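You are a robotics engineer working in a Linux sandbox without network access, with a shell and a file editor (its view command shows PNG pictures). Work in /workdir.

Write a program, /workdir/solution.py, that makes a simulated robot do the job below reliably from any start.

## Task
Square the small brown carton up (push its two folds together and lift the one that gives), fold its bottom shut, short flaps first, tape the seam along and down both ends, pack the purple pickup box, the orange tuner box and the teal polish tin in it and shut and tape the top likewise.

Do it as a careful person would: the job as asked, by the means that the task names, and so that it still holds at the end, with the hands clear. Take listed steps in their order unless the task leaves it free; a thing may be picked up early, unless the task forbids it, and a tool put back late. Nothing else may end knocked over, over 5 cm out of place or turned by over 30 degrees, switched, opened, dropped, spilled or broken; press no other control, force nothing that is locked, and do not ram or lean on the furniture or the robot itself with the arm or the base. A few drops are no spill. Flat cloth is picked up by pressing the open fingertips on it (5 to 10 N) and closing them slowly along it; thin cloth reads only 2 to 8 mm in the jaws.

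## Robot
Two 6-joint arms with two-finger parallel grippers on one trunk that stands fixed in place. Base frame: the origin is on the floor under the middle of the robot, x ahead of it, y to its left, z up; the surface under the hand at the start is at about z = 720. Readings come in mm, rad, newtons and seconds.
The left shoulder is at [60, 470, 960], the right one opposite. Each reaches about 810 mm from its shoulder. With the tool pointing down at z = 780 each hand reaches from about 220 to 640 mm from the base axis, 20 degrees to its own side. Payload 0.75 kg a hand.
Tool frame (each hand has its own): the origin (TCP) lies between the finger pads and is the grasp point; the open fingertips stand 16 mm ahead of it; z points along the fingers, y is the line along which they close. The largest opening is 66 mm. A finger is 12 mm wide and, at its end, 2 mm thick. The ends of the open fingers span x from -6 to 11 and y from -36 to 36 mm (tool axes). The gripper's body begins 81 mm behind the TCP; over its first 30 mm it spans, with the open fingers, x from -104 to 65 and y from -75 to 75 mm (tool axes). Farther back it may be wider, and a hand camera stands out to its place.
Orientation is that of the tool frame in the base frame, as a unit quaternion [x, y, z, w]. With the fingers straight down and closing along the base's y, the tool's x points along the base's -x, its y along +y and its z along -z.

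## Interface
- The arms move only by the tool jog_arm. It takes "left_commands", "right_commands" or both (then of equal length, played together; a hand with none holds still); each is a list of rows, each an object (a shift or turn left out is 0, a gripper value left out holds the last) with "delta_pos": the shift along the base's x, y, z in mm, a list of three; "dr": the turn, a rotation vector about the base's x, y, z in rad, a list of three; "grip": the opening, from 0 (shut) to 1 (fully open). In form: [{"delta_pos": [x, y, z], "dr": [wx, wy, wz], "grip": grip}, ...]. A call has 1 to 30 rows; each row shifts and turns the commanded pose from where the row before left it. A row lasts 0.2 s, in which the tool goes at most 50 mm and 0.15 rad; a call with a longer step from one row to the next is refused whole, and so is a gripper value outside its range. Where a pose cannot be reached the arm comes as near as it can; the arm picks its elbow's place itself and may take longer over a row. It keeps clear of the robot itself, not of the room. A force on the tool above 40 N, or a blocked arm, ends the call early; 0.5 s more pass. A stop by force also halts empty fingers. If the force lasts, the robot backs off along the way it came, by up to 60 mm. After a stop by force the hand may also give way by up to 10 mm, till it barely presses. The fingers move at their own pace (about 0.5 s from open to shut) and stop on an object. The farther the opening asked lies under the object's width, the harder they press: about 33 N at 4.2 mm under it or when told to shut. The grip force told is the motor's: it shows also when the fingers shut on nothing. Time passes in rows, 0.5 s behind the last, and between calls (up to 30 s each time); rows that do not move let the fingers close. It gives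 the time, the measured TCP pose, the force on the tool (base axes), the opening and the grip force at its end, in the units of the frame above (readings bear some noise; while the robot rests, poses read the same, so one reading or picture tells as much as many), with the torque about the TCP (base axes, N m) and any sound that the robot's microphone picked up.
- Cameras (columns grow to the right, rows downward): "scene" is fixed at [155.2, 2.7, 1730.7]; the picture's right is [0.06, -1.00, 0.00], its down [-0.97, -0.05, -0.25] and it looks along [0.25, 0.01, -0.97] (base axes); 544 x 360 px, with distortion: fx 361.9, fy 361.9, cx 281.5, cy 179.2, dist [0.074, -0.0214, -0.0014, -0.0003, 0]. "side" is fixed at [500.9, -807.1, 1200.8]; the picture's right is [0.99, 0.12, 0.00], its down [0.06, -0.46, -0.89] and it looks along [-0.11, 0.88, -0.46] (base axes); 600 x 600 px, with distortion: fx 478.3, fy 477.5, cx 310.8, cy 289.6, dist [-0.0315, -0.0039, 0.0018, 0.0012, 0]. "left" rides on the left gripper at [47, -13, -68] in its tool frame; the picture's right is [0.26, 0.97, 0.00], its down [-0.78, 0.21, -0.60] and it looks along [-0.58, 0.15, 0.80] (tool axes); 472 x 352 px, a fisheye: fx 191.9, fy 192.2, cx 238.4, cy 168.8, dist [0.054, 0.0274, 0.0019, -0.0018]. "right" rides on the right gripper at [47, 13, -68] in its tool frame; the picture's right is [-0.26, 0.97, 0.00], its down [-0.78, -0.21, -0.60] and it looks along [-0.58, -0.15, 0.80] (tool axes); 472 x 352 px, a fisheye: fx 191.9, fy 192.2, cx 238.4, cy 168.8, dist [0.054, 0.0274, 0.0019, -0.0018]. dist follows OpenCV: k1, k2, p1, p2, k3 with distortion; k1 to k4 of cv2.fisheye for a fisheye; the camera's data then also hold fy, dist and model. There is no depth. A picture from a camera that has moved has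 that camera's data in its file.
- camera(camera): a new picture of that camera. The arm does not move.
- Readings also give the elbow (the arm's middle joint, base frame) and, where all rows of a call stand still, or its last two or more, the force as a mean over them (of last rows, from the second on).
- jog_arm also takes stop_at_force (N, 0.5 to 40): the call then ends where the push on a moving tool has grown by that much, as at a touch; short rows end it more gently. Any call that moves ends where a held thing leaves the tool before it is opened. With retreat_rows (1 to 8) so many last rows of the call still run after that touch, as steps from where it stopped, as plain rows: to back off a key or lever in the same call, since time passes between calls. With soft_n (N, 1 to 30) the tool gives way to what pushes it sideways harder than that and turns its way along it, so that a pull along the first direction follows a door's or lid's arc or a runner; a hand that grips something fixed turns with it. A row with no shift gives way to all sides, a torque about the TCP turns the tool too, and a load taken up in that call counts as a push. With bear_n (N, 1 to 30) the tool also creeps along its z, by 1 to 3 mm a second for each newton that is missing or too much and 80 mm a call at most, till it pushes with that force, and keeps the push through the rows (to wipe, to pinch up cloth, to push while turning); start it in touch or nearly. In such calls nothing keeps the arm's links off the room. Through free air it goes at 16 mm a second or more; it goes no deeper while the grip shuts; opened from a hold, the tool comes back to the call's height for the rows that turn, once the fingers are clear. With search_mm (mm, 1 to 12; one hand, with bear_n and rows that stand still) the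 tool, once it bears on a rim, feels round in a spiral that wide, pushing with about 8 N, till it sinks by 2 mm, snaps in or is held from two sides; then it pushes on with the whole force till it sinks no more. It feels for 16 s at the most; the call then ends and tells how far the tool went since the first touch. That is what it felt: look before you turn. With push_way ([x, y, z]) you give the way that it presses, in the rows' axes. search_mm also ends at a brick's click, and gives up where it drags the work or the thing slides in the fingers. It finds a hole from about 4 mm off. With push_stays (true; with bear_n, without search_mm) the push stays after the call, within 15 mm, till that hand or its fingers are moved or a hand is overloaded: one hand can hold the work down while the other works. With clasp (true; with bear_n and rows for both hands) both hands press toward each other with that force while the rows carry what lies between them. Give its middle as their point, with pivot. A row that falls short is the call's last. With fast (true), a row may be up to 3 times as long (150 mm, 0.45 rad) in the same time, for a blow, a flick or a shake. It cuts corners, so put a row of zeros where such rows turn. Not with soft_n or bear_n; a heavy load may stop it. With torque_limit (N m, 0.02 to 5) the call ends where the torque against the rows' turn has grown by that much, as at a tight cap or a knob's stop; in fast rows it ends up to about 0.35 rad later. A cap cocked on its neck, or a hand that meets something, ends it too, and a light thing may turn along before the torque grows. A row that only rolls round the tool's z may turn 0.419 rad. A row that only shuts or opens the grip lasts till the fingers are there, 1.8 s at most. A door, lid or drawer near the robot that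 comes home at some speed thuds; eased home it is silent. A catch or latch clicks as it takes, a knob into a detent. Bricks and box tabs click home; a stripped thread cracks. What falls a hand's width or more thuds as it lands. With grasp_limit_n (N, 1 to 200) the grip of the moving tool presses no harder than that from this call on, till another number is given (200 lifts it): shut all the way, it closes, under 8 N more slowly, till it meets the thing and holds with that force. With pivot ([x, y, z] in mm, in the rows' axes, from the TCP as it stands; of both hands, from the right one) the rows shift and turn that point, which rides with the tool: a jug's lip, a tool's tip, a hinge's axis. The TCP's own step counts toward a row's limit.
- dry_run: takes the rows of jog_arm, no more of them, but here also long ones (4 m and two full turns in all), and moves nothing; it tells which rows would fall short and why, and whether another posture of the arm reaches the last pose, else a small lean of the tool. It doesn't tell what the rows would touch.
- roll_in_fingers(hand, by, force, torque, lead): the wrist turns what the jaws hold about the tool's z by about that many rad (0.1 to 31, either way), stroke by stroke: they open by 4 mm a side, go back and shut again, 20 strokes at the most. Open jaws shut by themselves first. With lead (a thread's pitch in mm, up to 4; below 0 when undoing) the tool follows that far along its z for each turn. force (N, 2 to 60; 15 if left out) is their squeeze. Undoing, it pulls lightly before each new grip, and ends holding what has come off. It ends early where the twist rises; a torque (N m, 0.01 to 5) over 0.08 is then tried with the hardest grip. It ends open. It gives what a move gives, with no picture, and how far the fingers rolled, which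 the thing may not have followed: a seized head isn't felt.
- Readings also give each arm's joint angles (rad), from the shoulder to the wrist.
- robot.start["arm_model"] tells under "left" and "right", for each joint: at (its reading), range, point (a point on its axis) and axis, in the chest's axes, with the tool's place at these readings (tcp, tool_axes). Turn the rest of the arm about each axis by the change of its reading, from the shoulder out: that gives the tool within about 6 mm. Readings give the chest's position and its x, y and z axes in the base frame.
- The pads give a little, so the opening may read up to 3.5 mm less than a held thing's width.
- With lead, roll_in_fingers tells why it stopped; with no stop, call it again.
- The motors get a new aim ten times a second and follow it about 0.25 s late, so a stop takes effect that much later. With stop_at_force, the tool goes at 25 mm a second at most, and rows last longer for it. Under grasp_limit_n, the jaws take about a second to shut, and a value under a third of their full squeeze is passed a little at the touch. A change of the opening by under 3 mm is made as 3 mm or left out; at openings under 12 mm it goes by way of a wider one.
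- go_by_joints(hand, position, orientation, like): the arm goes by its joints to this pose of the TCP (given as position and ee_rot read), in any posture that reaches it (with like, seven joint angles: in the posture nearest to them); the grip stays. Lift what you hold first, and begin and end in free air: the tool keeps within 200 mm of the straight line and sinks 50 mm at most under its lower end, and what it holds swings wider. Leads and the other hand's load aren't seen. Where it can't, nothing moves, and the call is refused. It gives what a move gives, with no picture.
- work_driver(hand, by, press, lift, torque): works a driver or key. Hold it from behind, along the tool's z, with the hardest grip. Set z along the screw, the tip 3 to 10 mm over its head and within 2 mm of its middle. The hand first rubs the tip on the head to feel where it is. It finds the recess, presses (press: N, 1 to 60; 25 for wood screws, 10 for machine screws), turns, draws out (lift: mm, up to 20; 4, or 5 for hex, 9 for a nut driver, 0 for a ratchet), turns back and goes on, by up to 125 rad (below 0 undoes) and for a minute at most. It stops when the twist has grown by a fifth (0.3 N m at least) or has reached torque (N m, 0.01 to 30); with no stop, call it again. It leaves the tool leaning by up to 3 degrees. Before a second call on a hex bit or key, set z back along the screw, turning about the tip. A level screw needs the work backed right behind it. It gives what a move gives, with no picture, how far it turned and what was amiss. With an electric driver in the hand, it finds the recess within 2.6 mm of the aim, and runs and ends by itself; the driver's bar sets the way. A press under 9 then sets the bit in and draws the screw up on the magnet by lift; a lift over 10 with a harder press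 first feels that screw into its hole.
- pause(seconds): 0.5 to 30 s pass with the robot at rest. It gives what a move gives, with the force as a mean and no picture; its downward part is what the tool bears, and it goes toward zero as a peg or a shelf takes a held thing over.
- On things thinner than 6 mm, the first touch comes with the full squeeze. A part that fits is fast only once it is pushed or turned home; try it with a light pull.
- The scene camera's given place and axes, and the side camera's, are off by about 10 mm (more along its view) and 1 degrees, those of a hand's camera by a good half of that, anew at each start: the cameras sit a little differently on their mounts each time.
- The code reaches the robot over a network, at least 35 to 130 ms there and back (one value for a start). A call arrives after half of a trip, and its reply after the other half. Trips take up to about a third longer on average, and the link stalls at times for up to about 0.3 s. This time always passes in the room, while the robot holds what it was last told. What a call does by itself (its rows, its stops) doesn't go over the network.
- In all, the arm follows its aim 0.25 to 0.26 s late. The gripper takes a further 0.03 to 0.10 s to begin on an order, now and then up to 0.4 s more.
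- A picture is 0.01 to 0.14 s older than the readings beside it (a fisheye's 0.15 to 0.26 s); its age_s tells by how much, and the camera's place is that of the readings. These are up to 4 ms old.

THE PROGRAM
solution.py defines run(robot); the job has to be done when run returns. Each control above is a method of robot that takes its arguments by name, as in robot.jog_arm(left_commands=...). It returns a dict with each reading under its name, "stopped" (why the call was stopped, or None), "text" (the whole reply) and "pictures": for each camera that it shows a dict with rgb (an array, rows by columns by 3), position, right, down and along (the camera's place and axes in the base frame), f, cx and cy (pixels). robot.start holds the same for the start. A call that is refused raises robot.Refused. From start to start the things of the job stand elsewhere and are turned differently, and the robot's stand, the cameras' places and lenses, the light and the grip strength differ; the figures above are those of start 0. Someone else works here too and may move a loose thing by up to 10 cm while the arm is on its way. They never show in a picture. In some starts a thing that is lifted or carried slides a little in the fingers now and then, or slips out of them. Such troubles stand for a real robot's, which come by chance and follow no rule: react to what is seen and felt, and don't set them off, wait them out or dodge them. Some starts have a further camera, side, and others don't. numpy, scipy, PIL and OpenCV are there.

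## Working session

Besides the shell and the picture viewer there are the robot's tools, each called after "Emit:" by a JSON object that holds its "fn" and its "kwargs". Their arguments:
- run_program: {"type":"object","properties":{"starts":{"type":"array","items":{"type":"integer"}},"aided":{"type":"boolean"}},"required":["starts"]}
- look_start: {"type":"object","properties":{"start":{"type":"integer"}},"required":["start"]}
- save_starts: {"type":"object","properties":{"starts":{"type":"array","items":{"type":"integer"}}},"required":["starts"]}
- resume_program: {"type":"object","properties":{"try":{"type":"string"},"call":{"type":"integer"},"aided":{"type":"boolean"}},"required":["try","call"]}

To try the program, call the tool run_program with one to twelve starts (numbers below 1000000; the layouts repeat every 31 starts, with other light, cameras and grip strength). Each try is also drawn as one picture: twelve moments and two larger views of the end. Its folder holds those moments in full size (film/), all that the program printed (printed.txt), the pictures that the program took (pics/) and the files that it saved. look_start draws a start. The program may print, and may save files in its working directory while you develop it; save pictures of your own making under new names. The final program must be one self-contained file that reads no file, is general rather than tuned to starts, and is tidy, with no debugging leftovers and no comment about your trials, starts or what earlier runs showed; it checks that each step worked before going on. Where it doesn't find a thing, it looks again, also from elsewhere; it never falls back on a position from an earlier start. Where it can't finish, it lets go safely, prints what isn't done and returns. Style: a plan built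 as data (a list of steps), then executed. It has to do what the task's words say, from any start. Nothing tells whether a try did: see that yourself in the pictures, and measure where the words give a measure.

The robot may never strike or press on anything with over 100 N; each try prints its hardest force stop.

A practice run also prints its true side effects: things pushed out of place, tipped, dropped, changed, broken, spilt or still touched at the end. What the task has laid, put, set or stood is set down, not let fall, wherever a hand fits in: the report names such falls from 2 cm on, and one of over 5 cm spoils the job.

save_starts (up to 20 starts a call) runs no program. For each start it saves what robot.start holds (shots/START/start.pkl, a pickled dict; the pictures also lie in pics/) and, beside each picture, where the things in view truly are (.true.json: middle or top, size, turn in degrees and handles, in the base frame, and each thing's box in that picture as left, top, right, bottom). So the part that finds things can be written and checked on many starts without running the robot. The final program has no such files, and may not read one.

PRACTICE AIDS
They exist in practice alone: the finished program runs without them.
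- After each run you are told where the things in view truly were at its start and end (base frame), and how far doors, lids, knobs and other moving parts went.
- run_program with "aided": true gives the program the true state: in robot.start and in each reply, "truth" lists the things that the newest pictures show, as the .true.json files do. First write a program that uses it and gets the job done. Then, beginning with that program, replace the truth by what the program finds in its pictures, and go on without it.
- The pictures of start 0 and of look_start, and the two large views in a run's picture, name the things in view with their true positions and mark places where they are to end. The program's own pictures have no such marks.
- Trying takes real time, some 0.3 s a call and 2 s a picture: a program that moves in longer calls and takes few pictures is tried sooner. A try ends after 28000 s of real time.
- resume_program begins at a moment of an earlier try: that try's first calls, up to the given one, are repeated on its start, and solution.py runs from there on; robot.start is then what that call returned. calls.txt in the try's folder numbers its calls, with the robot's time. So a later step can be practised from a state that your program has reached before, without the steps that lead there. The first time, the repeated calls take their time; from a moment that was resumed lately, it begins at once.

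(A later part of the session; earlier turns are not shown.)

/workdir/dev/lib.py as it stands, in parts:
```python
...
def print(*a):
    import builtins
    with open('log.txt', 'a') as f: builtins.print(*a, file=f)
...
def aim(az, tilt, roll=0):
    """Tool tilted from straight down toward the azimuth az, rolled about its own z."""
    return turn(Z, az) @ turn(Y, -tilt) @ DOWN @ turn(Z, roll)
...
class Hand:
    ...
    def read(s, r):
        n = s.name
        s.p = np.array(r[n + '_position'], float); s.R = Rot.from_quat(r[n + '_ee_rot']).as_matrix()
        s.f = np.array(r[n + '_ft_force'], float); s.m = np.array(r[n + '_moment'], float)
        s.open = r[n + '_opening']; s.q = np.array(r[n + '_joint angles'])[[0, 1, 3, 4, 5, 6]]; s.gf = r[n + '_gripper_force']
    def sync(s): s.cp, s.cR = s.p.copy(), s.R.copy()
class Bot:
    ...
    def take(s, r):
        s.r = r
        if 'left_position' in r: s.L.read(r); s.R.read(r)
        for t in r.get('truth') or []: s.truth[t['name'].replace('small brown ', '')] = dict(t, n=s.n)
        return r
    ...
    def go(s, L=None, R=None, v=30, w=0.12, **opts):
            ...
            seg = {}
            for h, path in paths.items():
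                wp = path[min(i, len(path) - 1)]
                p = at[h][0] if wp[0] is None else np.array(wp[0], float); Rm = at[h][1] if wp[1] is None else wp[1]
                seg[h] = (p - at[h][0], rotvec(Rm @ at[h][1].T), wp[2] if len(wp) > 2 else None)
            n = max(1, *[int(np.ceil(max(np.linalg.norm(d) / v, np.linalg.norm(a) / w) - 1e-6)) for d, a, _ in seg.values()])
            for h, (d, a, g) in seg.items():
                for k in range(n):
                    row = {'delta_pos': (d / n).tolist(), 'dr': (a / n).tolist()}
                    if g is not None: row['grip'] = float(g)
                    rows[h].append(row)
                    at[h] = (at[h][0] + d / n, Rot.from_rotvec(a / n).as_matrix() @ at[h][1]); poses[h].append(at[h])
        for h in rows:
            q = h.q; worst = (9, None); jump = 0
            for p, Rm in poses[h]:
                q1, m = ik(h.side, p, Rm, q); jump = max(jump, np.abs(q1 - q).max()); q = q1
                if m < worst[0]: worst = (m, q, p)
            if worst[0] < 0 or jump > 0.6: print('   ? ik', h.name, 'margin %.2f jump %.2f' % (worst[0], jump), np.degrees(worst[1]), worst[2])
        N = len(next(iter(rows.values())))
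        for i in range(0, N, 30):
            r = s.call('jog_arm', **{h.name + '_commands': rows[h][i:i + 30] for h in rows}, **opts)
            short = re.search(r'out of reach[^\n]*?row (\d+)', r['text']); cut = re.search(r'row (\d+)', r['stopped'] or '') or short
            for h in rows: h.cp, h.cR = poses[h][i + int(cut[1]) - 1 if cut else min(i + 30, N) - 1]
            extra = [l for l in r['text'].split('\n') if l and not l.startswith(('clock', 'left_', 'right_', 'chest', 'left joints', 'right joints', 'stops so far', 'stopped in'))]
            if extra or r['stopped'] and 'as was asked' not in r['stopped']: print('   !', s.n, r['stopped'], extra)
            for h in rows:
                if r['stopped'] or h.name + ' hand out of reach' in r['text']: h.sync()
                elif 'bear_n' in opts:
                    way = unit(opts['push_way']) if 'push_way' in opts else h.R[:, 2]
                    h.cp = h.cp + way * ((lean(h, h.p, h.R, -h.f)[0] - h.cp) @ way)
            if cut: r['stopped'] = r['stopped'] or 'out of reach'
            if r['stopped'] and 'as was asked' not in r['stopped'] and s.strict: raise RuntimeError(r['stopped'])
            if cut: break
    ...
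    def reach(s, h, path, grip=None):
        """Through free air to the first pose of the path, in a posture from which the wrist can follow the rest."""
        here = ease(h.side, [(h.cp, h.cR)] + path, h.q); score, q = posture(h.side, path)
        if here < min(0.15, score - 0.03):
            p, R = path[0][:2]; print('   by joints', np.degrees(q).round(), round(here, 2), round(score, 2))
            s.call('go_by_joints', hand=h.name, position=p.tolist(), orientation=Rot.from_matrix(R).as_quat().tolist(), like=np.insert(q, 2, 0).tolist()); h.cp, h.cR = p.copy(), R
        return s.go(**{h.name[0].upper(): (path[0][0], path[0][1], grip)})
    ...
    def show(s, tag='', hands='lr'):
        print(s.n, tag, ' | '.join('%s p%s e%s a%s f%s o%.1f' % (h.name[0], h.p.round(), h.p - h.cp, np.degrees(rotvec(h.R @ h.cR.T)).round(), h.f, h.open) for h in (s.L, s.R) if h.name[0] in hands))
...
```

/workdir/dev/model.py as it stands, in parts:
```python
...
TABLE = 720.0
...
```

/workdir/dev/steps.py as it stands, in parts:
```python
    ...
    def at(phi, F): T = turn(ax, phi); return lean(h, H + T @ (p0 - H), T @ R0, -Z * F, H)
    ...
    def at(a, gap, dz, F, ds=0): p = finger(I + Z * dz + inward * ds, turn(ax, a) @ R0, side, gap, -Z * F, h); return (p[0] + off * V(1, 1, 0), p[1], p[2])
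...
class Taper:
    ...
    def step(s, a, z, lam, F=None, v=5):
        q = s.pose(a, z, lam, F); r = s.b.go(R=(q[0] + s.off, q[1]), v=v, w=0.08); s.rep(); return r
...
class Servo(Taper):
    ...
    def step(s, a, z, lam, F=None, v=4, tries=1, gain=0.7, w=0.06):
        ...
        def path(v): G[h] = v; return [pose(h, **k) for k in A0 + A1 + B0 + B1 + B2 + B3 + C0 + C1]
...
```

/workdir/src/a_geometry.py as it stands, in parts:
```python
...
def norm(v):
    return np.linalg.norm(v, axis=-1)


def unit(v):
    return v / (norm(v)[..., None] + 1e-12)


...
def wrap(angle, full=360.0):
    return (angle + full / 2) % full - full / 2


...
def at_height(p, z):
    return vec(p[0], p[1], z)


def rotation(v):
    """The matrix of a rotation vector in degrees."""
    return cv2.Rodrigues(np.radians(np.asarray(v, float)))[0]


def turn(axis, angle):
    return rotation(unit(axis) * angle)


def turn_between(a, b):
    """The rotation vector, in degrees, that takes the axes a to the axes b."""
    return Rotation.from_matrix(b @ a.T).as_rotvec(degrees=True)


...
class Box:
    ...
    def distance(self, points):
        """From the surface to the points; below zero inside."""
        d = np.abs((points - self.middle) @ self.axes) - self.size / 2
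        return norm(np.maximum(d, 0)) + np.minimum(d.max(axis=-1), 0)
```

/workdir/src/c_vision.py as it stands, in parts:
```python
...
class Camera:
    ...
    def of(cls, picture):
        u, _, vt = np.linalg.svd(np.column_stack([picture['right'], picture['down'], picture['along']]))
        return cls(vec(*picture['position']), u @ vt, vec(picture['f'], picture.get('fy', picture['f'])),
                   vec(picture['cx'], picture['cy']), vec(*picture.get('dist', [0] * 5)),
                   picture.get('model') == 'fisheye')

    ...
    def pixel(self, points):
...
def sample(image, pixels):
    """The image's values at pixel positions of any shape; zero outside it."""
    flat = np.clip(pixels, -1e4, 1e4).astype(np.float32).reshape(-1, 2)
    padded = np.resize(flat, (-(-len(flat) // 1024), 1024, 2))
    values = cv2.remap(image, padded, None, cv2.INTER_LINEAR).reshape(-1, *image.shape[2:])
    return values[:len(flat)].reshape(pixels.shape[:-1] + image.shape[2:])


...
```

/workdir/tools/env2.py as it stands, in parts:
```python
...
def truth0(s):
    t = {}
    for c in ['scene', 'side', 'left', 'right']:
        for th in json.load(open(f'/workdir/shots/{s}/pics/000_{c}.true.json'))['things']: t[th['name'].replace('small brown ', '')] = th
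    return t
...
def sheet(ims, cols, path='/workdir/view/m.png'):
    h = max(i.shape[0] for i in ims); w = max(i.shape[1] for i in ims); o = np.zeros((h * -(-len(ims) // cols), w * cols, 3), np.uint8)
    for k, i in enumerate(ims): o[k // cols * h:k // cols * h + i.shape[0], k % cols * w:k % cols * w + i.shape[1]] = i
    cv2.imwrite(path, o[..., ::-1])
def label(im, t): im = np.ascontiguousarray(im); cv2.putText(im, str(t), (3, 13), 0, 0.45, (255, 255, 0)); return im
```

```bash
cd /workdir && cat > src/b_arm.py <<'E'


# ---------------------------------------------------------------------------------------------------------------------
# The arms: kinematics, bulk and motion. Poses are true ones; the joints' zero errors are taken out on the way in and out.
# ---------------------------------------------------------------------------------------------------------------------
UPPER_ARM, FOREARM, WRIST, ELBOW_SET = 305.9, 300.0, 199.8, 0.1965
LOWEST, HIGHEST = vec(-3.0, -1.76, 0.09, -3.0, -1.78, -3.0), vec(3.0, 1.168, 3.05, 3.0, 2.145, 3.0)
STIFFNESS = vec(75, 265, 227, 40, 120, 11) * 1000
JAWS = 66.0
TIP, TIP_LOW, TIP_HIGH = vec(2.5, 0, 16), vec(9, 0, 16), vec(-4, 0, 16)
PLATE = Box(vec(-60, 0, 777), np.eye(3), vec(480, 1300, 114))


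class Trouble(Exception):
    """A step went wrong in a way that a fresh attempt may mend."""


@dataclass
class Pose:
    """A pose of the tool, with the opening in mm and the force that it is to exert at a point of the tool."""
    p: np.ndarray
    R: np.ndarray
    gap: float = None
    force: np.ndarray = None
    contact: np.ndarray = None

    @classmethod
    def touching(cls, point, R, contact=TIP, gap=None, force=None):
        return cls(point - R @ contact, R, gap, force, contact)

    def __add__(self, shift):
        return replace(self, p=self.p + shift)

    def point(self, local):
        return self.p + self.R @ local


def spin(axis, angles):
    """Matrices of turns, in radians, about the y axis (1) or the z axis (2)."""
    i, j = (axis + 1) % 3, (axis + 2) % 3
    m = np.zeros(np.shape(angles) + (3, 3))
    m[..., axis, axis], m[..., i, i], m[..., j, j] = 1, np.cos(angles), np.cos(angles)
    m[..., j, i], m[..., i, j] = np.sin(angles), -np.sin(angles)
    return m


def in_between(poses, step=25, angle=6):
    """Places and axes at short steps along straight moves through the poses."""
    places, axes = [poses[0].p], [poses[0].R]
    for a, b in zip(poses, poses[1:]):
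        turned = turn_between(a.R, b.R)
        count = int(max(norm(b.p - a.p) / step, norm(turned) / angle)) + 1
        for share in np.arange(1, count + 1) / count:
            places.append(a.p + (b.p - a.p) * share)
            axes.append(rotation(turned * share) @ a.R)
    return np.array(places), np.array(axes)


def gripper_parts(gap, side):
    """Corner points, in the tool's axes, of the fingers, the rail, the two cameras and the motor."""
    def block(xs, ys, zs):
        return list(product(xs, ys, zs))

    fingers = [sum((block((2.5 - w, 2.5 + w), (s * gap / 2, s * (gap / 2 + t)), [z])
                    for z, w, t in ((16, 6.5, 2), (-17, 17, 12), (-50, 28, 22), (-81, 28, 30))), []) for s in (1, -1)]
    mount = [(x, y, z) for x, z in ((-101, -96), (-63, -113), (-111, -117), (-73, -140), (-30, -140)) for y in (-22, 22)]
    return [np.array(part, float) for part in (
        *fingers, block((-35, 35), (-75, -25, 25, 75), (-81, -111)), mount,
        block((29, 65), (-13 * side - 18, -13 * side + 18), (-50, -86)), block((-32, 32), (-35, 35), (-125, -170)))]


class Hand:
    def __init__(self, name):
        self.name, self.side = name, 1 if name == 'left' else -1
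        self.shoulder = vec(60, 470 * self.side, 960)
        self.zero_error, self.mount_error, self.slack = np.zeros(6), np.zeros(6), np.zeros(3)
        self.load = np.zeros((0, 3))
        self.reading = self.sent = self.at = self.joints = self.force = self.gap = None

    def read(self, reply):
        def value(key):
            return np.array(reply[f'{self.name}_{key}'], float)

        self.reading = Pose(value('position'), Rotation.from_quat(value('ee_rot')).as_matrix())
        self.joints = value('joint angles')[[0, 1, 3, 4, 5, 6]] + self.zero_error
        self.force, self.gap = value('ft_force'), float(value('opening'))
        true, told = self.pose(self.joints), self.pose(self.joints - self.zero_error)
        self.at = Pose(self.reading.p + true.p - told.p, true.R @ told.R.T @ self.reading.R)

    def links(self, q):
        """Elbow, wrist, TCP and the axes of forearm, wrist and tool at the joint angles."""
        base = spin(2, -self.side * q[..., 0])
        elbow = self.shoulder + (base @ spin(1, q[..., 1] + ELBOW_SET))[..., 2] * UPPER_ARM
        forearm = base @ spin(1, q[..., 1] + q[..., 2])
        wrist, rolled = elbow + forearm[..., 2] * FOREARM, forearm @ spin(2, -self.side * q[..., 3])
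        tool = rolled @ spin(1, q[..., 4]) @ spin(2, -self.side * q[..., 5])
        return elbow, wrist, wrist + tool[..., 2] * WRIST, forearm, rolled, tool

    def pose(self, q):
        links = self.links(q)
        return Pose(links[2], links[5])

    def solve(self, places, axes, flipped):
        """Joint angles for a run of poses, with the wrist bent one way or the other, and the reach left over in mm."""
        w = places - axes[..., 2] * WRIST - self.shoulder
        toward, span = np.arctan2(w[:, 1], w[:, 0]), norm(w)
        bend = np.arccos(np.clip((span ** 2 - UPPER_ARM ** 2 - FOREARM ** 2) / (2 * UPPER_ARM * FOREARM), -1, 0.995))
        lift = np.arctan2(norm(w[:, :2]), w[:, 2]) - np.arctan2(FOREARM * np.sin(bend), UPPER_ARM + FOREARM * np.cos(bend))
        m = (spin(2, toward) @ spin(1, lift + bend)).transpose(0, 2, 1) @ axes
        s = -1 if flipped else 1
        q = np.column_stack([-self.side * toward, lift - ELBOW_SET, bend + ELBOW_SET,
                             -self.side * np.arctan2(s * m[:, 1, 2], s * m[:, 0, 2]),
                             s * np.arccos(np.clip(m[:, 2, 2], -1, 1)),
                             -self.side * np.arctan2(s * m[:, 2, 1], -s * m[:, 2, 0])])
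        return np.unwrap(q, axis=0), 600 - span

    def joints_near(self, pose, near):
        options = [self.solve(pose.p[None], pose.R[None], flipped)[0][0] for flipped in (False, True)]
        return min((near + wrap(q - near, 2 * np.pi) for q in options), key=lambda q: np.abs(q - near).sum())

    def track(self, poses, flipped):
        """The joint angles along the poses, and the least room that they leave to a joint's end or a wild swing."""
        q, spare = self.solve(*in_between(poses), flipped)
        told = q - self.zero_error
        jump = np.abs(np.diff(q, axis=0, prepend=q[:1])).max()
        return q, min((told - LOWEST).min(), (HIGHEST - told).min(), spare.min() / 100, 0.7 - jump)

    def bulk(self, q, gap=JAWS):
        """Points on the gripper, its load and the forearm for each row of joint angles, and how thick each is."""
        elbow, wrist, tcp, _, _, tool = self.links(q)
        local = np.concatenate(gripper_parts(gap, self.side) + [self.load])
        arm = [wrist + (elbow - wrist) * share for share in np.linspace(0, 1, 6)]
        points = np.concatenate([tcp[:, None] + local @ tool.transpose(0, 2, 1), np.stack(arm, 1)], 1)
        return points, np.r_[np.zeros(len(local)), np.full(6, 42)]

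    def clearance(self, q, boxes, gap=JAWS):
        """How near the arm comes to any of the boxes, for each row of joint angles."""
        points, thick = self.bulk(q, gap)
        return np.min([(box.distance(points) - thick).min(1) for box in [PLATE, *boxes]], axis=0)

    def boxes(self, q=None):
        """The gripper and forearm as obstacles for the other arm."""
        elbow, wrist, tcp, forearm, _, tool = self.links(self.joints if q is None else q)
        parts = gripper_parts(JAWS, self.side) + [self.load] * bool(len(self.load))
        return [Box(tcp + tool @ (part.max(0) + part.min(0)) / 2, tool, np.ptp(part, axis=0)) for part in parts] + [
            Box((elbow + wrist) / 2, forearm, vec(80, 80, FOREARM + 80))]

    def command(self, goal, near):
        """What to ask for so that the soft arm comes to rest at the goal and exerts its force; and the joint angles."""
        q = self.joints_near(goal + self.slack, near)
        give = np.zeros(6)
        if goal.force is not None:
            elbow, wrist, _, forearm, rolled, tool = self.links(q)
            axes = [-self.side * Z, forearm[:, 1], forearm[:, 1], -self.side * forearm[:, 2], rolled[:, 1],
                    -self.side * tool[:, 2]]
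            point = goal.p if goal.contact is None else goal.point(goal.contact)
            levers = point - np.array([self.shoulder, self.shoulder, elbow, wrist, wrist, wrist])
            give = (np.cross(levers, goal.force) * axes).sum(1) / STIFFNESS
        return replace(self.pose(q + give - self.zero_error), gap=goal.gap), q


class Rig:
    """Both arms. Moves take a dict from a hand to a pose or a list of poses."""

    def __init__(self, robot):
        self.robot, self.left, self.right = robot, Hand('left'), Hand('right')
        self.hands, self.reply, self.sounds = (self.left, self.right), robot.start, ''
        for hand in self.hands:
            hand.read(robot.start)
            hand.sent = hand.reading

    def other(self, hand):
        return self.right if hand is self.left else self.left

    def call(self, name, **arguments):
        reply = getattr(self.robot, name)(**arguments)
        if 'left_position' in reply:
            self.reply = reply
            for hand in self.hands:
                hand.read(reply)
        self.sounds += ' '.join(re.findall(r'heard: (.*)', reply['text']))
        return reply

    def wait(self, seconds):
        self.call('pause', seconds=seconds)

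    def send(self, paths, speed=150, spin=35, **options):
        """Play commanded poses, the hands in step. True if a touch that was asked for ended the move."""
        rows = {hand: [hand.sent] for hand in paths}
        for i in range(max(map(len, paths.values()))):
            legs = {hand: (rows[hand][-1], path[min(i, len(path) - 1)]) for hand, path in paths.items()}
            seconds = max(max(norm(b.p - a.p) / speed, norm(turn_between(a.R, b.R)) / spin) for a, b in legs.values())
            count = max(1, int(np.ceil(seconds / 0.2 - 0.01)))
            for hand, (a, b) in legs.items():
                rows[hand] += [Pose(a.p + (b.p - a.p) * share, rotation(turn_between(a.R, b.R) * share) @ a.R, b.gap)
                               for share in np.arange(1, count + 1) / count]
        for first in range(0, len(rows[next(iter(rows))]) - 1, 30):
            parts = {hand: poses[first:first + 31] for hand, poses in rows.items()}
            reply = self.call('jog_arm', **options, **{f'{hand.name}_commands': [
                {'delta_pos': (b.p - a.p).tolist(), 'dr': np.radians(turn_between(a.R, b.R)).tolist(),
                 **({} if b.gap is None else {'grip': float(np.clip(b.gap / JAWS, 0, 1))})}
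                for a, b in zip(part, part[1:])] for hand, part in parts.items()})
            short = re.search(r'out of reach[^\n]*?row (\d+)', reply['text'])
            for hand, part in parts.items():
                lost = reply['stopped'] or f'{hand.name} hand out of reach' in reply['text']
                hand.sent = hand.reading if lost else replace(part[int(short[1]) if short else -1], gap=None)
            if reply['stopped'] and 'as was asked' in reply['stopped']:
                return True
            if reply['stopped'] or short:
                raise Trouble(reply['stopped'] or 'a pose was out of reach')
        return False

    def move(self, goals, **options):
        paths = {}
        for hand, poses in goals.items():
            paths[hand], q = [], hand.joints
            for pose in poses if isinstance(poses, list) else [poses]:
                command, q = hand.command(pose, q)
                paths[hand].append(command)
        return self.send(paths, **options)

    def shift(self, shifts, **options):
        return self.send({hand: [hand.sent + by] for hand, by in shifts.items()}, **options)

    def grip(self, gaps, **options):
        self.send({hand: [replace(hand.sent, gap=gap)] for hand, gap in gaps.items()}, **options)

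    def settle(self, goals, within=2.0, rounds=3, **options):
        """Move through free air, then take up the sag and friction that the readings show."""
        self.move(goals, **options)
        ends = {hand: poses[-1] if isinstance(poses, list) else poses for hand, poses in goals.items()}
        for _ in range(rounds):
            off = {hand: end for hand, end in ends.items() if norm(end.p - hand.at.p) > within}
            if not off:
                break
            for hand, end in off.items():
                hand.slack = np.clip(hand.slack + end.p - hand.at.p, -25, 25)
            self.move(off, speed=60)

    def touch(self, hand, way, expected, beyond=12, force=3):
        """Feel along the way for something that should lie so far ahead. A stop well short of it is only friction."""
        start = hand.at.p
        for _ in range(3):
            left = expected + beyond - (hand.at.p - start) @ way
            if not self.shift({hand: way * (left + 6)}, speed=12, stop_at_force=force):
                return False
            if (hand.at.p - start) @ way > expected - 8:
                break
            force += 1.5
        return True

    def routes(self, hand, goal, boxes):
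        """Ways by the joints to the goal's joint angles, with the shoulder drawn back more or less, the best first."""
        boxes, found = [*boxes, *self.other(hand).boxes(), Box(vec(500, 0, TABLE - 50), np.eye(3), vec(2e3, 3e3, 100))], []
        for lifts in product((0, 0.14, 0.3, 0.5), repeat=2):
            stops = [q - vec(0, lift, 0, 0, 0, 0) for q, lift in zip((hand.joints, goal), lifts)]
            legs = [np.linspace(a, b, int(np.abs(b - a).max() / 0.09) + 2)
                    for a, b in zip([hand.joints, *stops], [*stops, goal])]
            room = hand.clearance(np.concatenate(legs), boxes)
            gone = np.cumsum(np.abs(np.diff(np.concatenate(legs), axis=0, prepend=[hand.joints])).max(1))
            wanted = np.minimum(np.minimum(room[0] - 4 + gone * 60, room[-1] - 4 + (gone[-1] - gone) * 60), 40)
            flips = stops[0][4] * stops[1][4] < 0
            fault = max(0, (wanted - room).max(), flips * (70 - hand.clearance(legs[1], boxes).min()) / 2)
            found.append((fault + 4 * sum(lifts), fault, flips, legs))
        return [route[1:] for route in sorted(found, key=lambda route: route[0])]

    def swing(self, hand, goal, boxes, gap=None, speed=220):
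        """Go through free air to the goal's joint angles."""
        hand.slack = np.zeros(3)
        for fault, flips, legs in self.routes(hand, goal, boxes)[:6]:
            if fault > 28:
                break
            told = [[replace(hand.pose(q - hand.zero_error), gap=gap) for q in leg[1:]] for leg in legs]
            if not flips:
                self.send({hand: sum(told, [])}, speed=speed, spin=40)
                return
            self.send({hand: told[0]}, speed=speed, spin=40)
            try:
                end = told[1][-1]
                reply = self.call('go_by_joints', hand=hand.name, position=end.p.tolist(),
                                  orientation=Rotation.from_matrix(end.R).as_quat().tolist(),
                                  like=np.insert(legs[1][-1] - hand.zero_error, 2, 0).tolist())
            except self.robot.Refused:
                continue
            hand.sent = hand.reading if reply['stopped'] else replace(end, gap=None)
            if reply['stopped']:
                raise Trouble(reply['stopped'])
            self.send({hand: told[2]}, speed=speed, spin=40)
            return
        raise Trouble(f'the {hand.name} arm finds no free way')
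E
cat > tools/t_x.py <<'E'
exec(open('/workdir/tools/env2.py').read())
h = Hand('left'); r = start(8); h.read(r); print(h.at.p, h.pose(h.joints).p, turn_between(h.at.R, h.pose(h.joints).R), h.joints_near(h.at, h.joints) - h.joints)
q = vec(0.5, 0.2, 1.5, 2, -1, 1); p = h.pose(q); print(h.joints_near(p, q) - q, aim(0, 0).round(2).tolist(), aim(0, 30)[:, 2].round(2).tolist())
t = time.time(); [h.track([h.at, p], False) for _ in range(20)]; print((time.time() - t) / 20)
print(h.command(Pose(vec(380, 0, 740), aim(-60, 20), force=vec(0, -20, 0)), h.joints)[0].p)
E
python3 tools/t_x.py; grep -h -i "left the tool" runs/0*/log.txt | head -2 | cut -c1-250; grep -h "as was asked" runs/0*/log.txt runs/0*/printed.txt | head -1 | cut -c1-250; grep -h -i refus runs/0*/log.txt | head -3 | cut -c1-300
```

```text
[429.6 234.4 978.8] [429.9 234.5 978.4] [0.1 0.  0.1] [ 0. -0.  0.  0. -0. -0.]
[ 0.  0.  0.  0.  0. -0.] [[-1.0, 0.0, 0.0], [0.0, 1.0, 0.0], [-0.0, 0.0, -1.0]] [0.5, 0.0, -0.87]
0.00047113895416259763
[344.9 -42.2 758.4]
   ! 440 stopped in row 10 (left hand): the held thing left the tool; the commanded pose is now the measured one []
RuntimeError: stopped in row 10 (left hand): the held thing left the tool; the commanded pose is now the measured one
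   ! 6 stopped in row 7 (right hand): the force on the tool changed by as much as was asked; the commanded pose now lies on the row's line, as far along as the tool got []
Refused: it found no way there; nothing moved
```

```bash
cd /workdir && python3 - <<'E'
import re
s = open('src/b_arm.py').read()
old = s[s.index("            short = re.search(r'out of reach"):s.index("        return False\n\n    def move")]
new = '''            short = re.search(r'out of reach[^\\n]*?row (\\d+)', reply['text'])
            touched = re.search(r'row (\\d+).*as was asked', reply['stopped'] or '')
            for hand, part in parts.items():
                if touched:
                    a, b = part[int(touched[1]) - 1:][:2]
                    way = unit(b.p - a.p)
                    hand.sent = Pose(a.p + way * ((hand.reading.p - a.p) @ way), b.R)
                elif reply['stopped'] or f'{hand.name} hand out of reach' in reply['text']:
                    hand.sent = hand.reading
                else:
                    hand.sent = replace(part[int(short[1]) if short else -1], gap=None)
            if touched:
                return True
            if reply['stopped'] or short:
                raise Trouble(reply['stopped'] or 'a pose was out of reach')
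'''
open('src/b_arm.py', 'w').write(s.replace(old, new))
E
cat > tools/t_x.py <<'E'
exec(open('/workdir/tools/env2.py').read())
ims = []
for s in (0, 4, 5, 6, 7, 9, 11, 16, 19, 21, 23, 26):
    t = truth0(s); r = start(s); b = t['order board']; R = turn(Z, b['yaw']); row = []
    for c in ('scene', 'left'):
        cam = Camera.of(r['pictures'][c]); u, w = np.meshgrid(np.arange(-170, 170, 1.3), np.arange(-95, 95, 1.3))
        row.append(sample(r['pictures'][c]['rgb'], cam.pixel(at_height(b['centre'], 772) + u[..., None] * R[:, 1] + w[..., None] * R[:, 0])))
    ims.append(label(np.hstack(row), s))
sheet(ims, 3)
E
python3 tools/t_x.py
```

```text
(no output)
```

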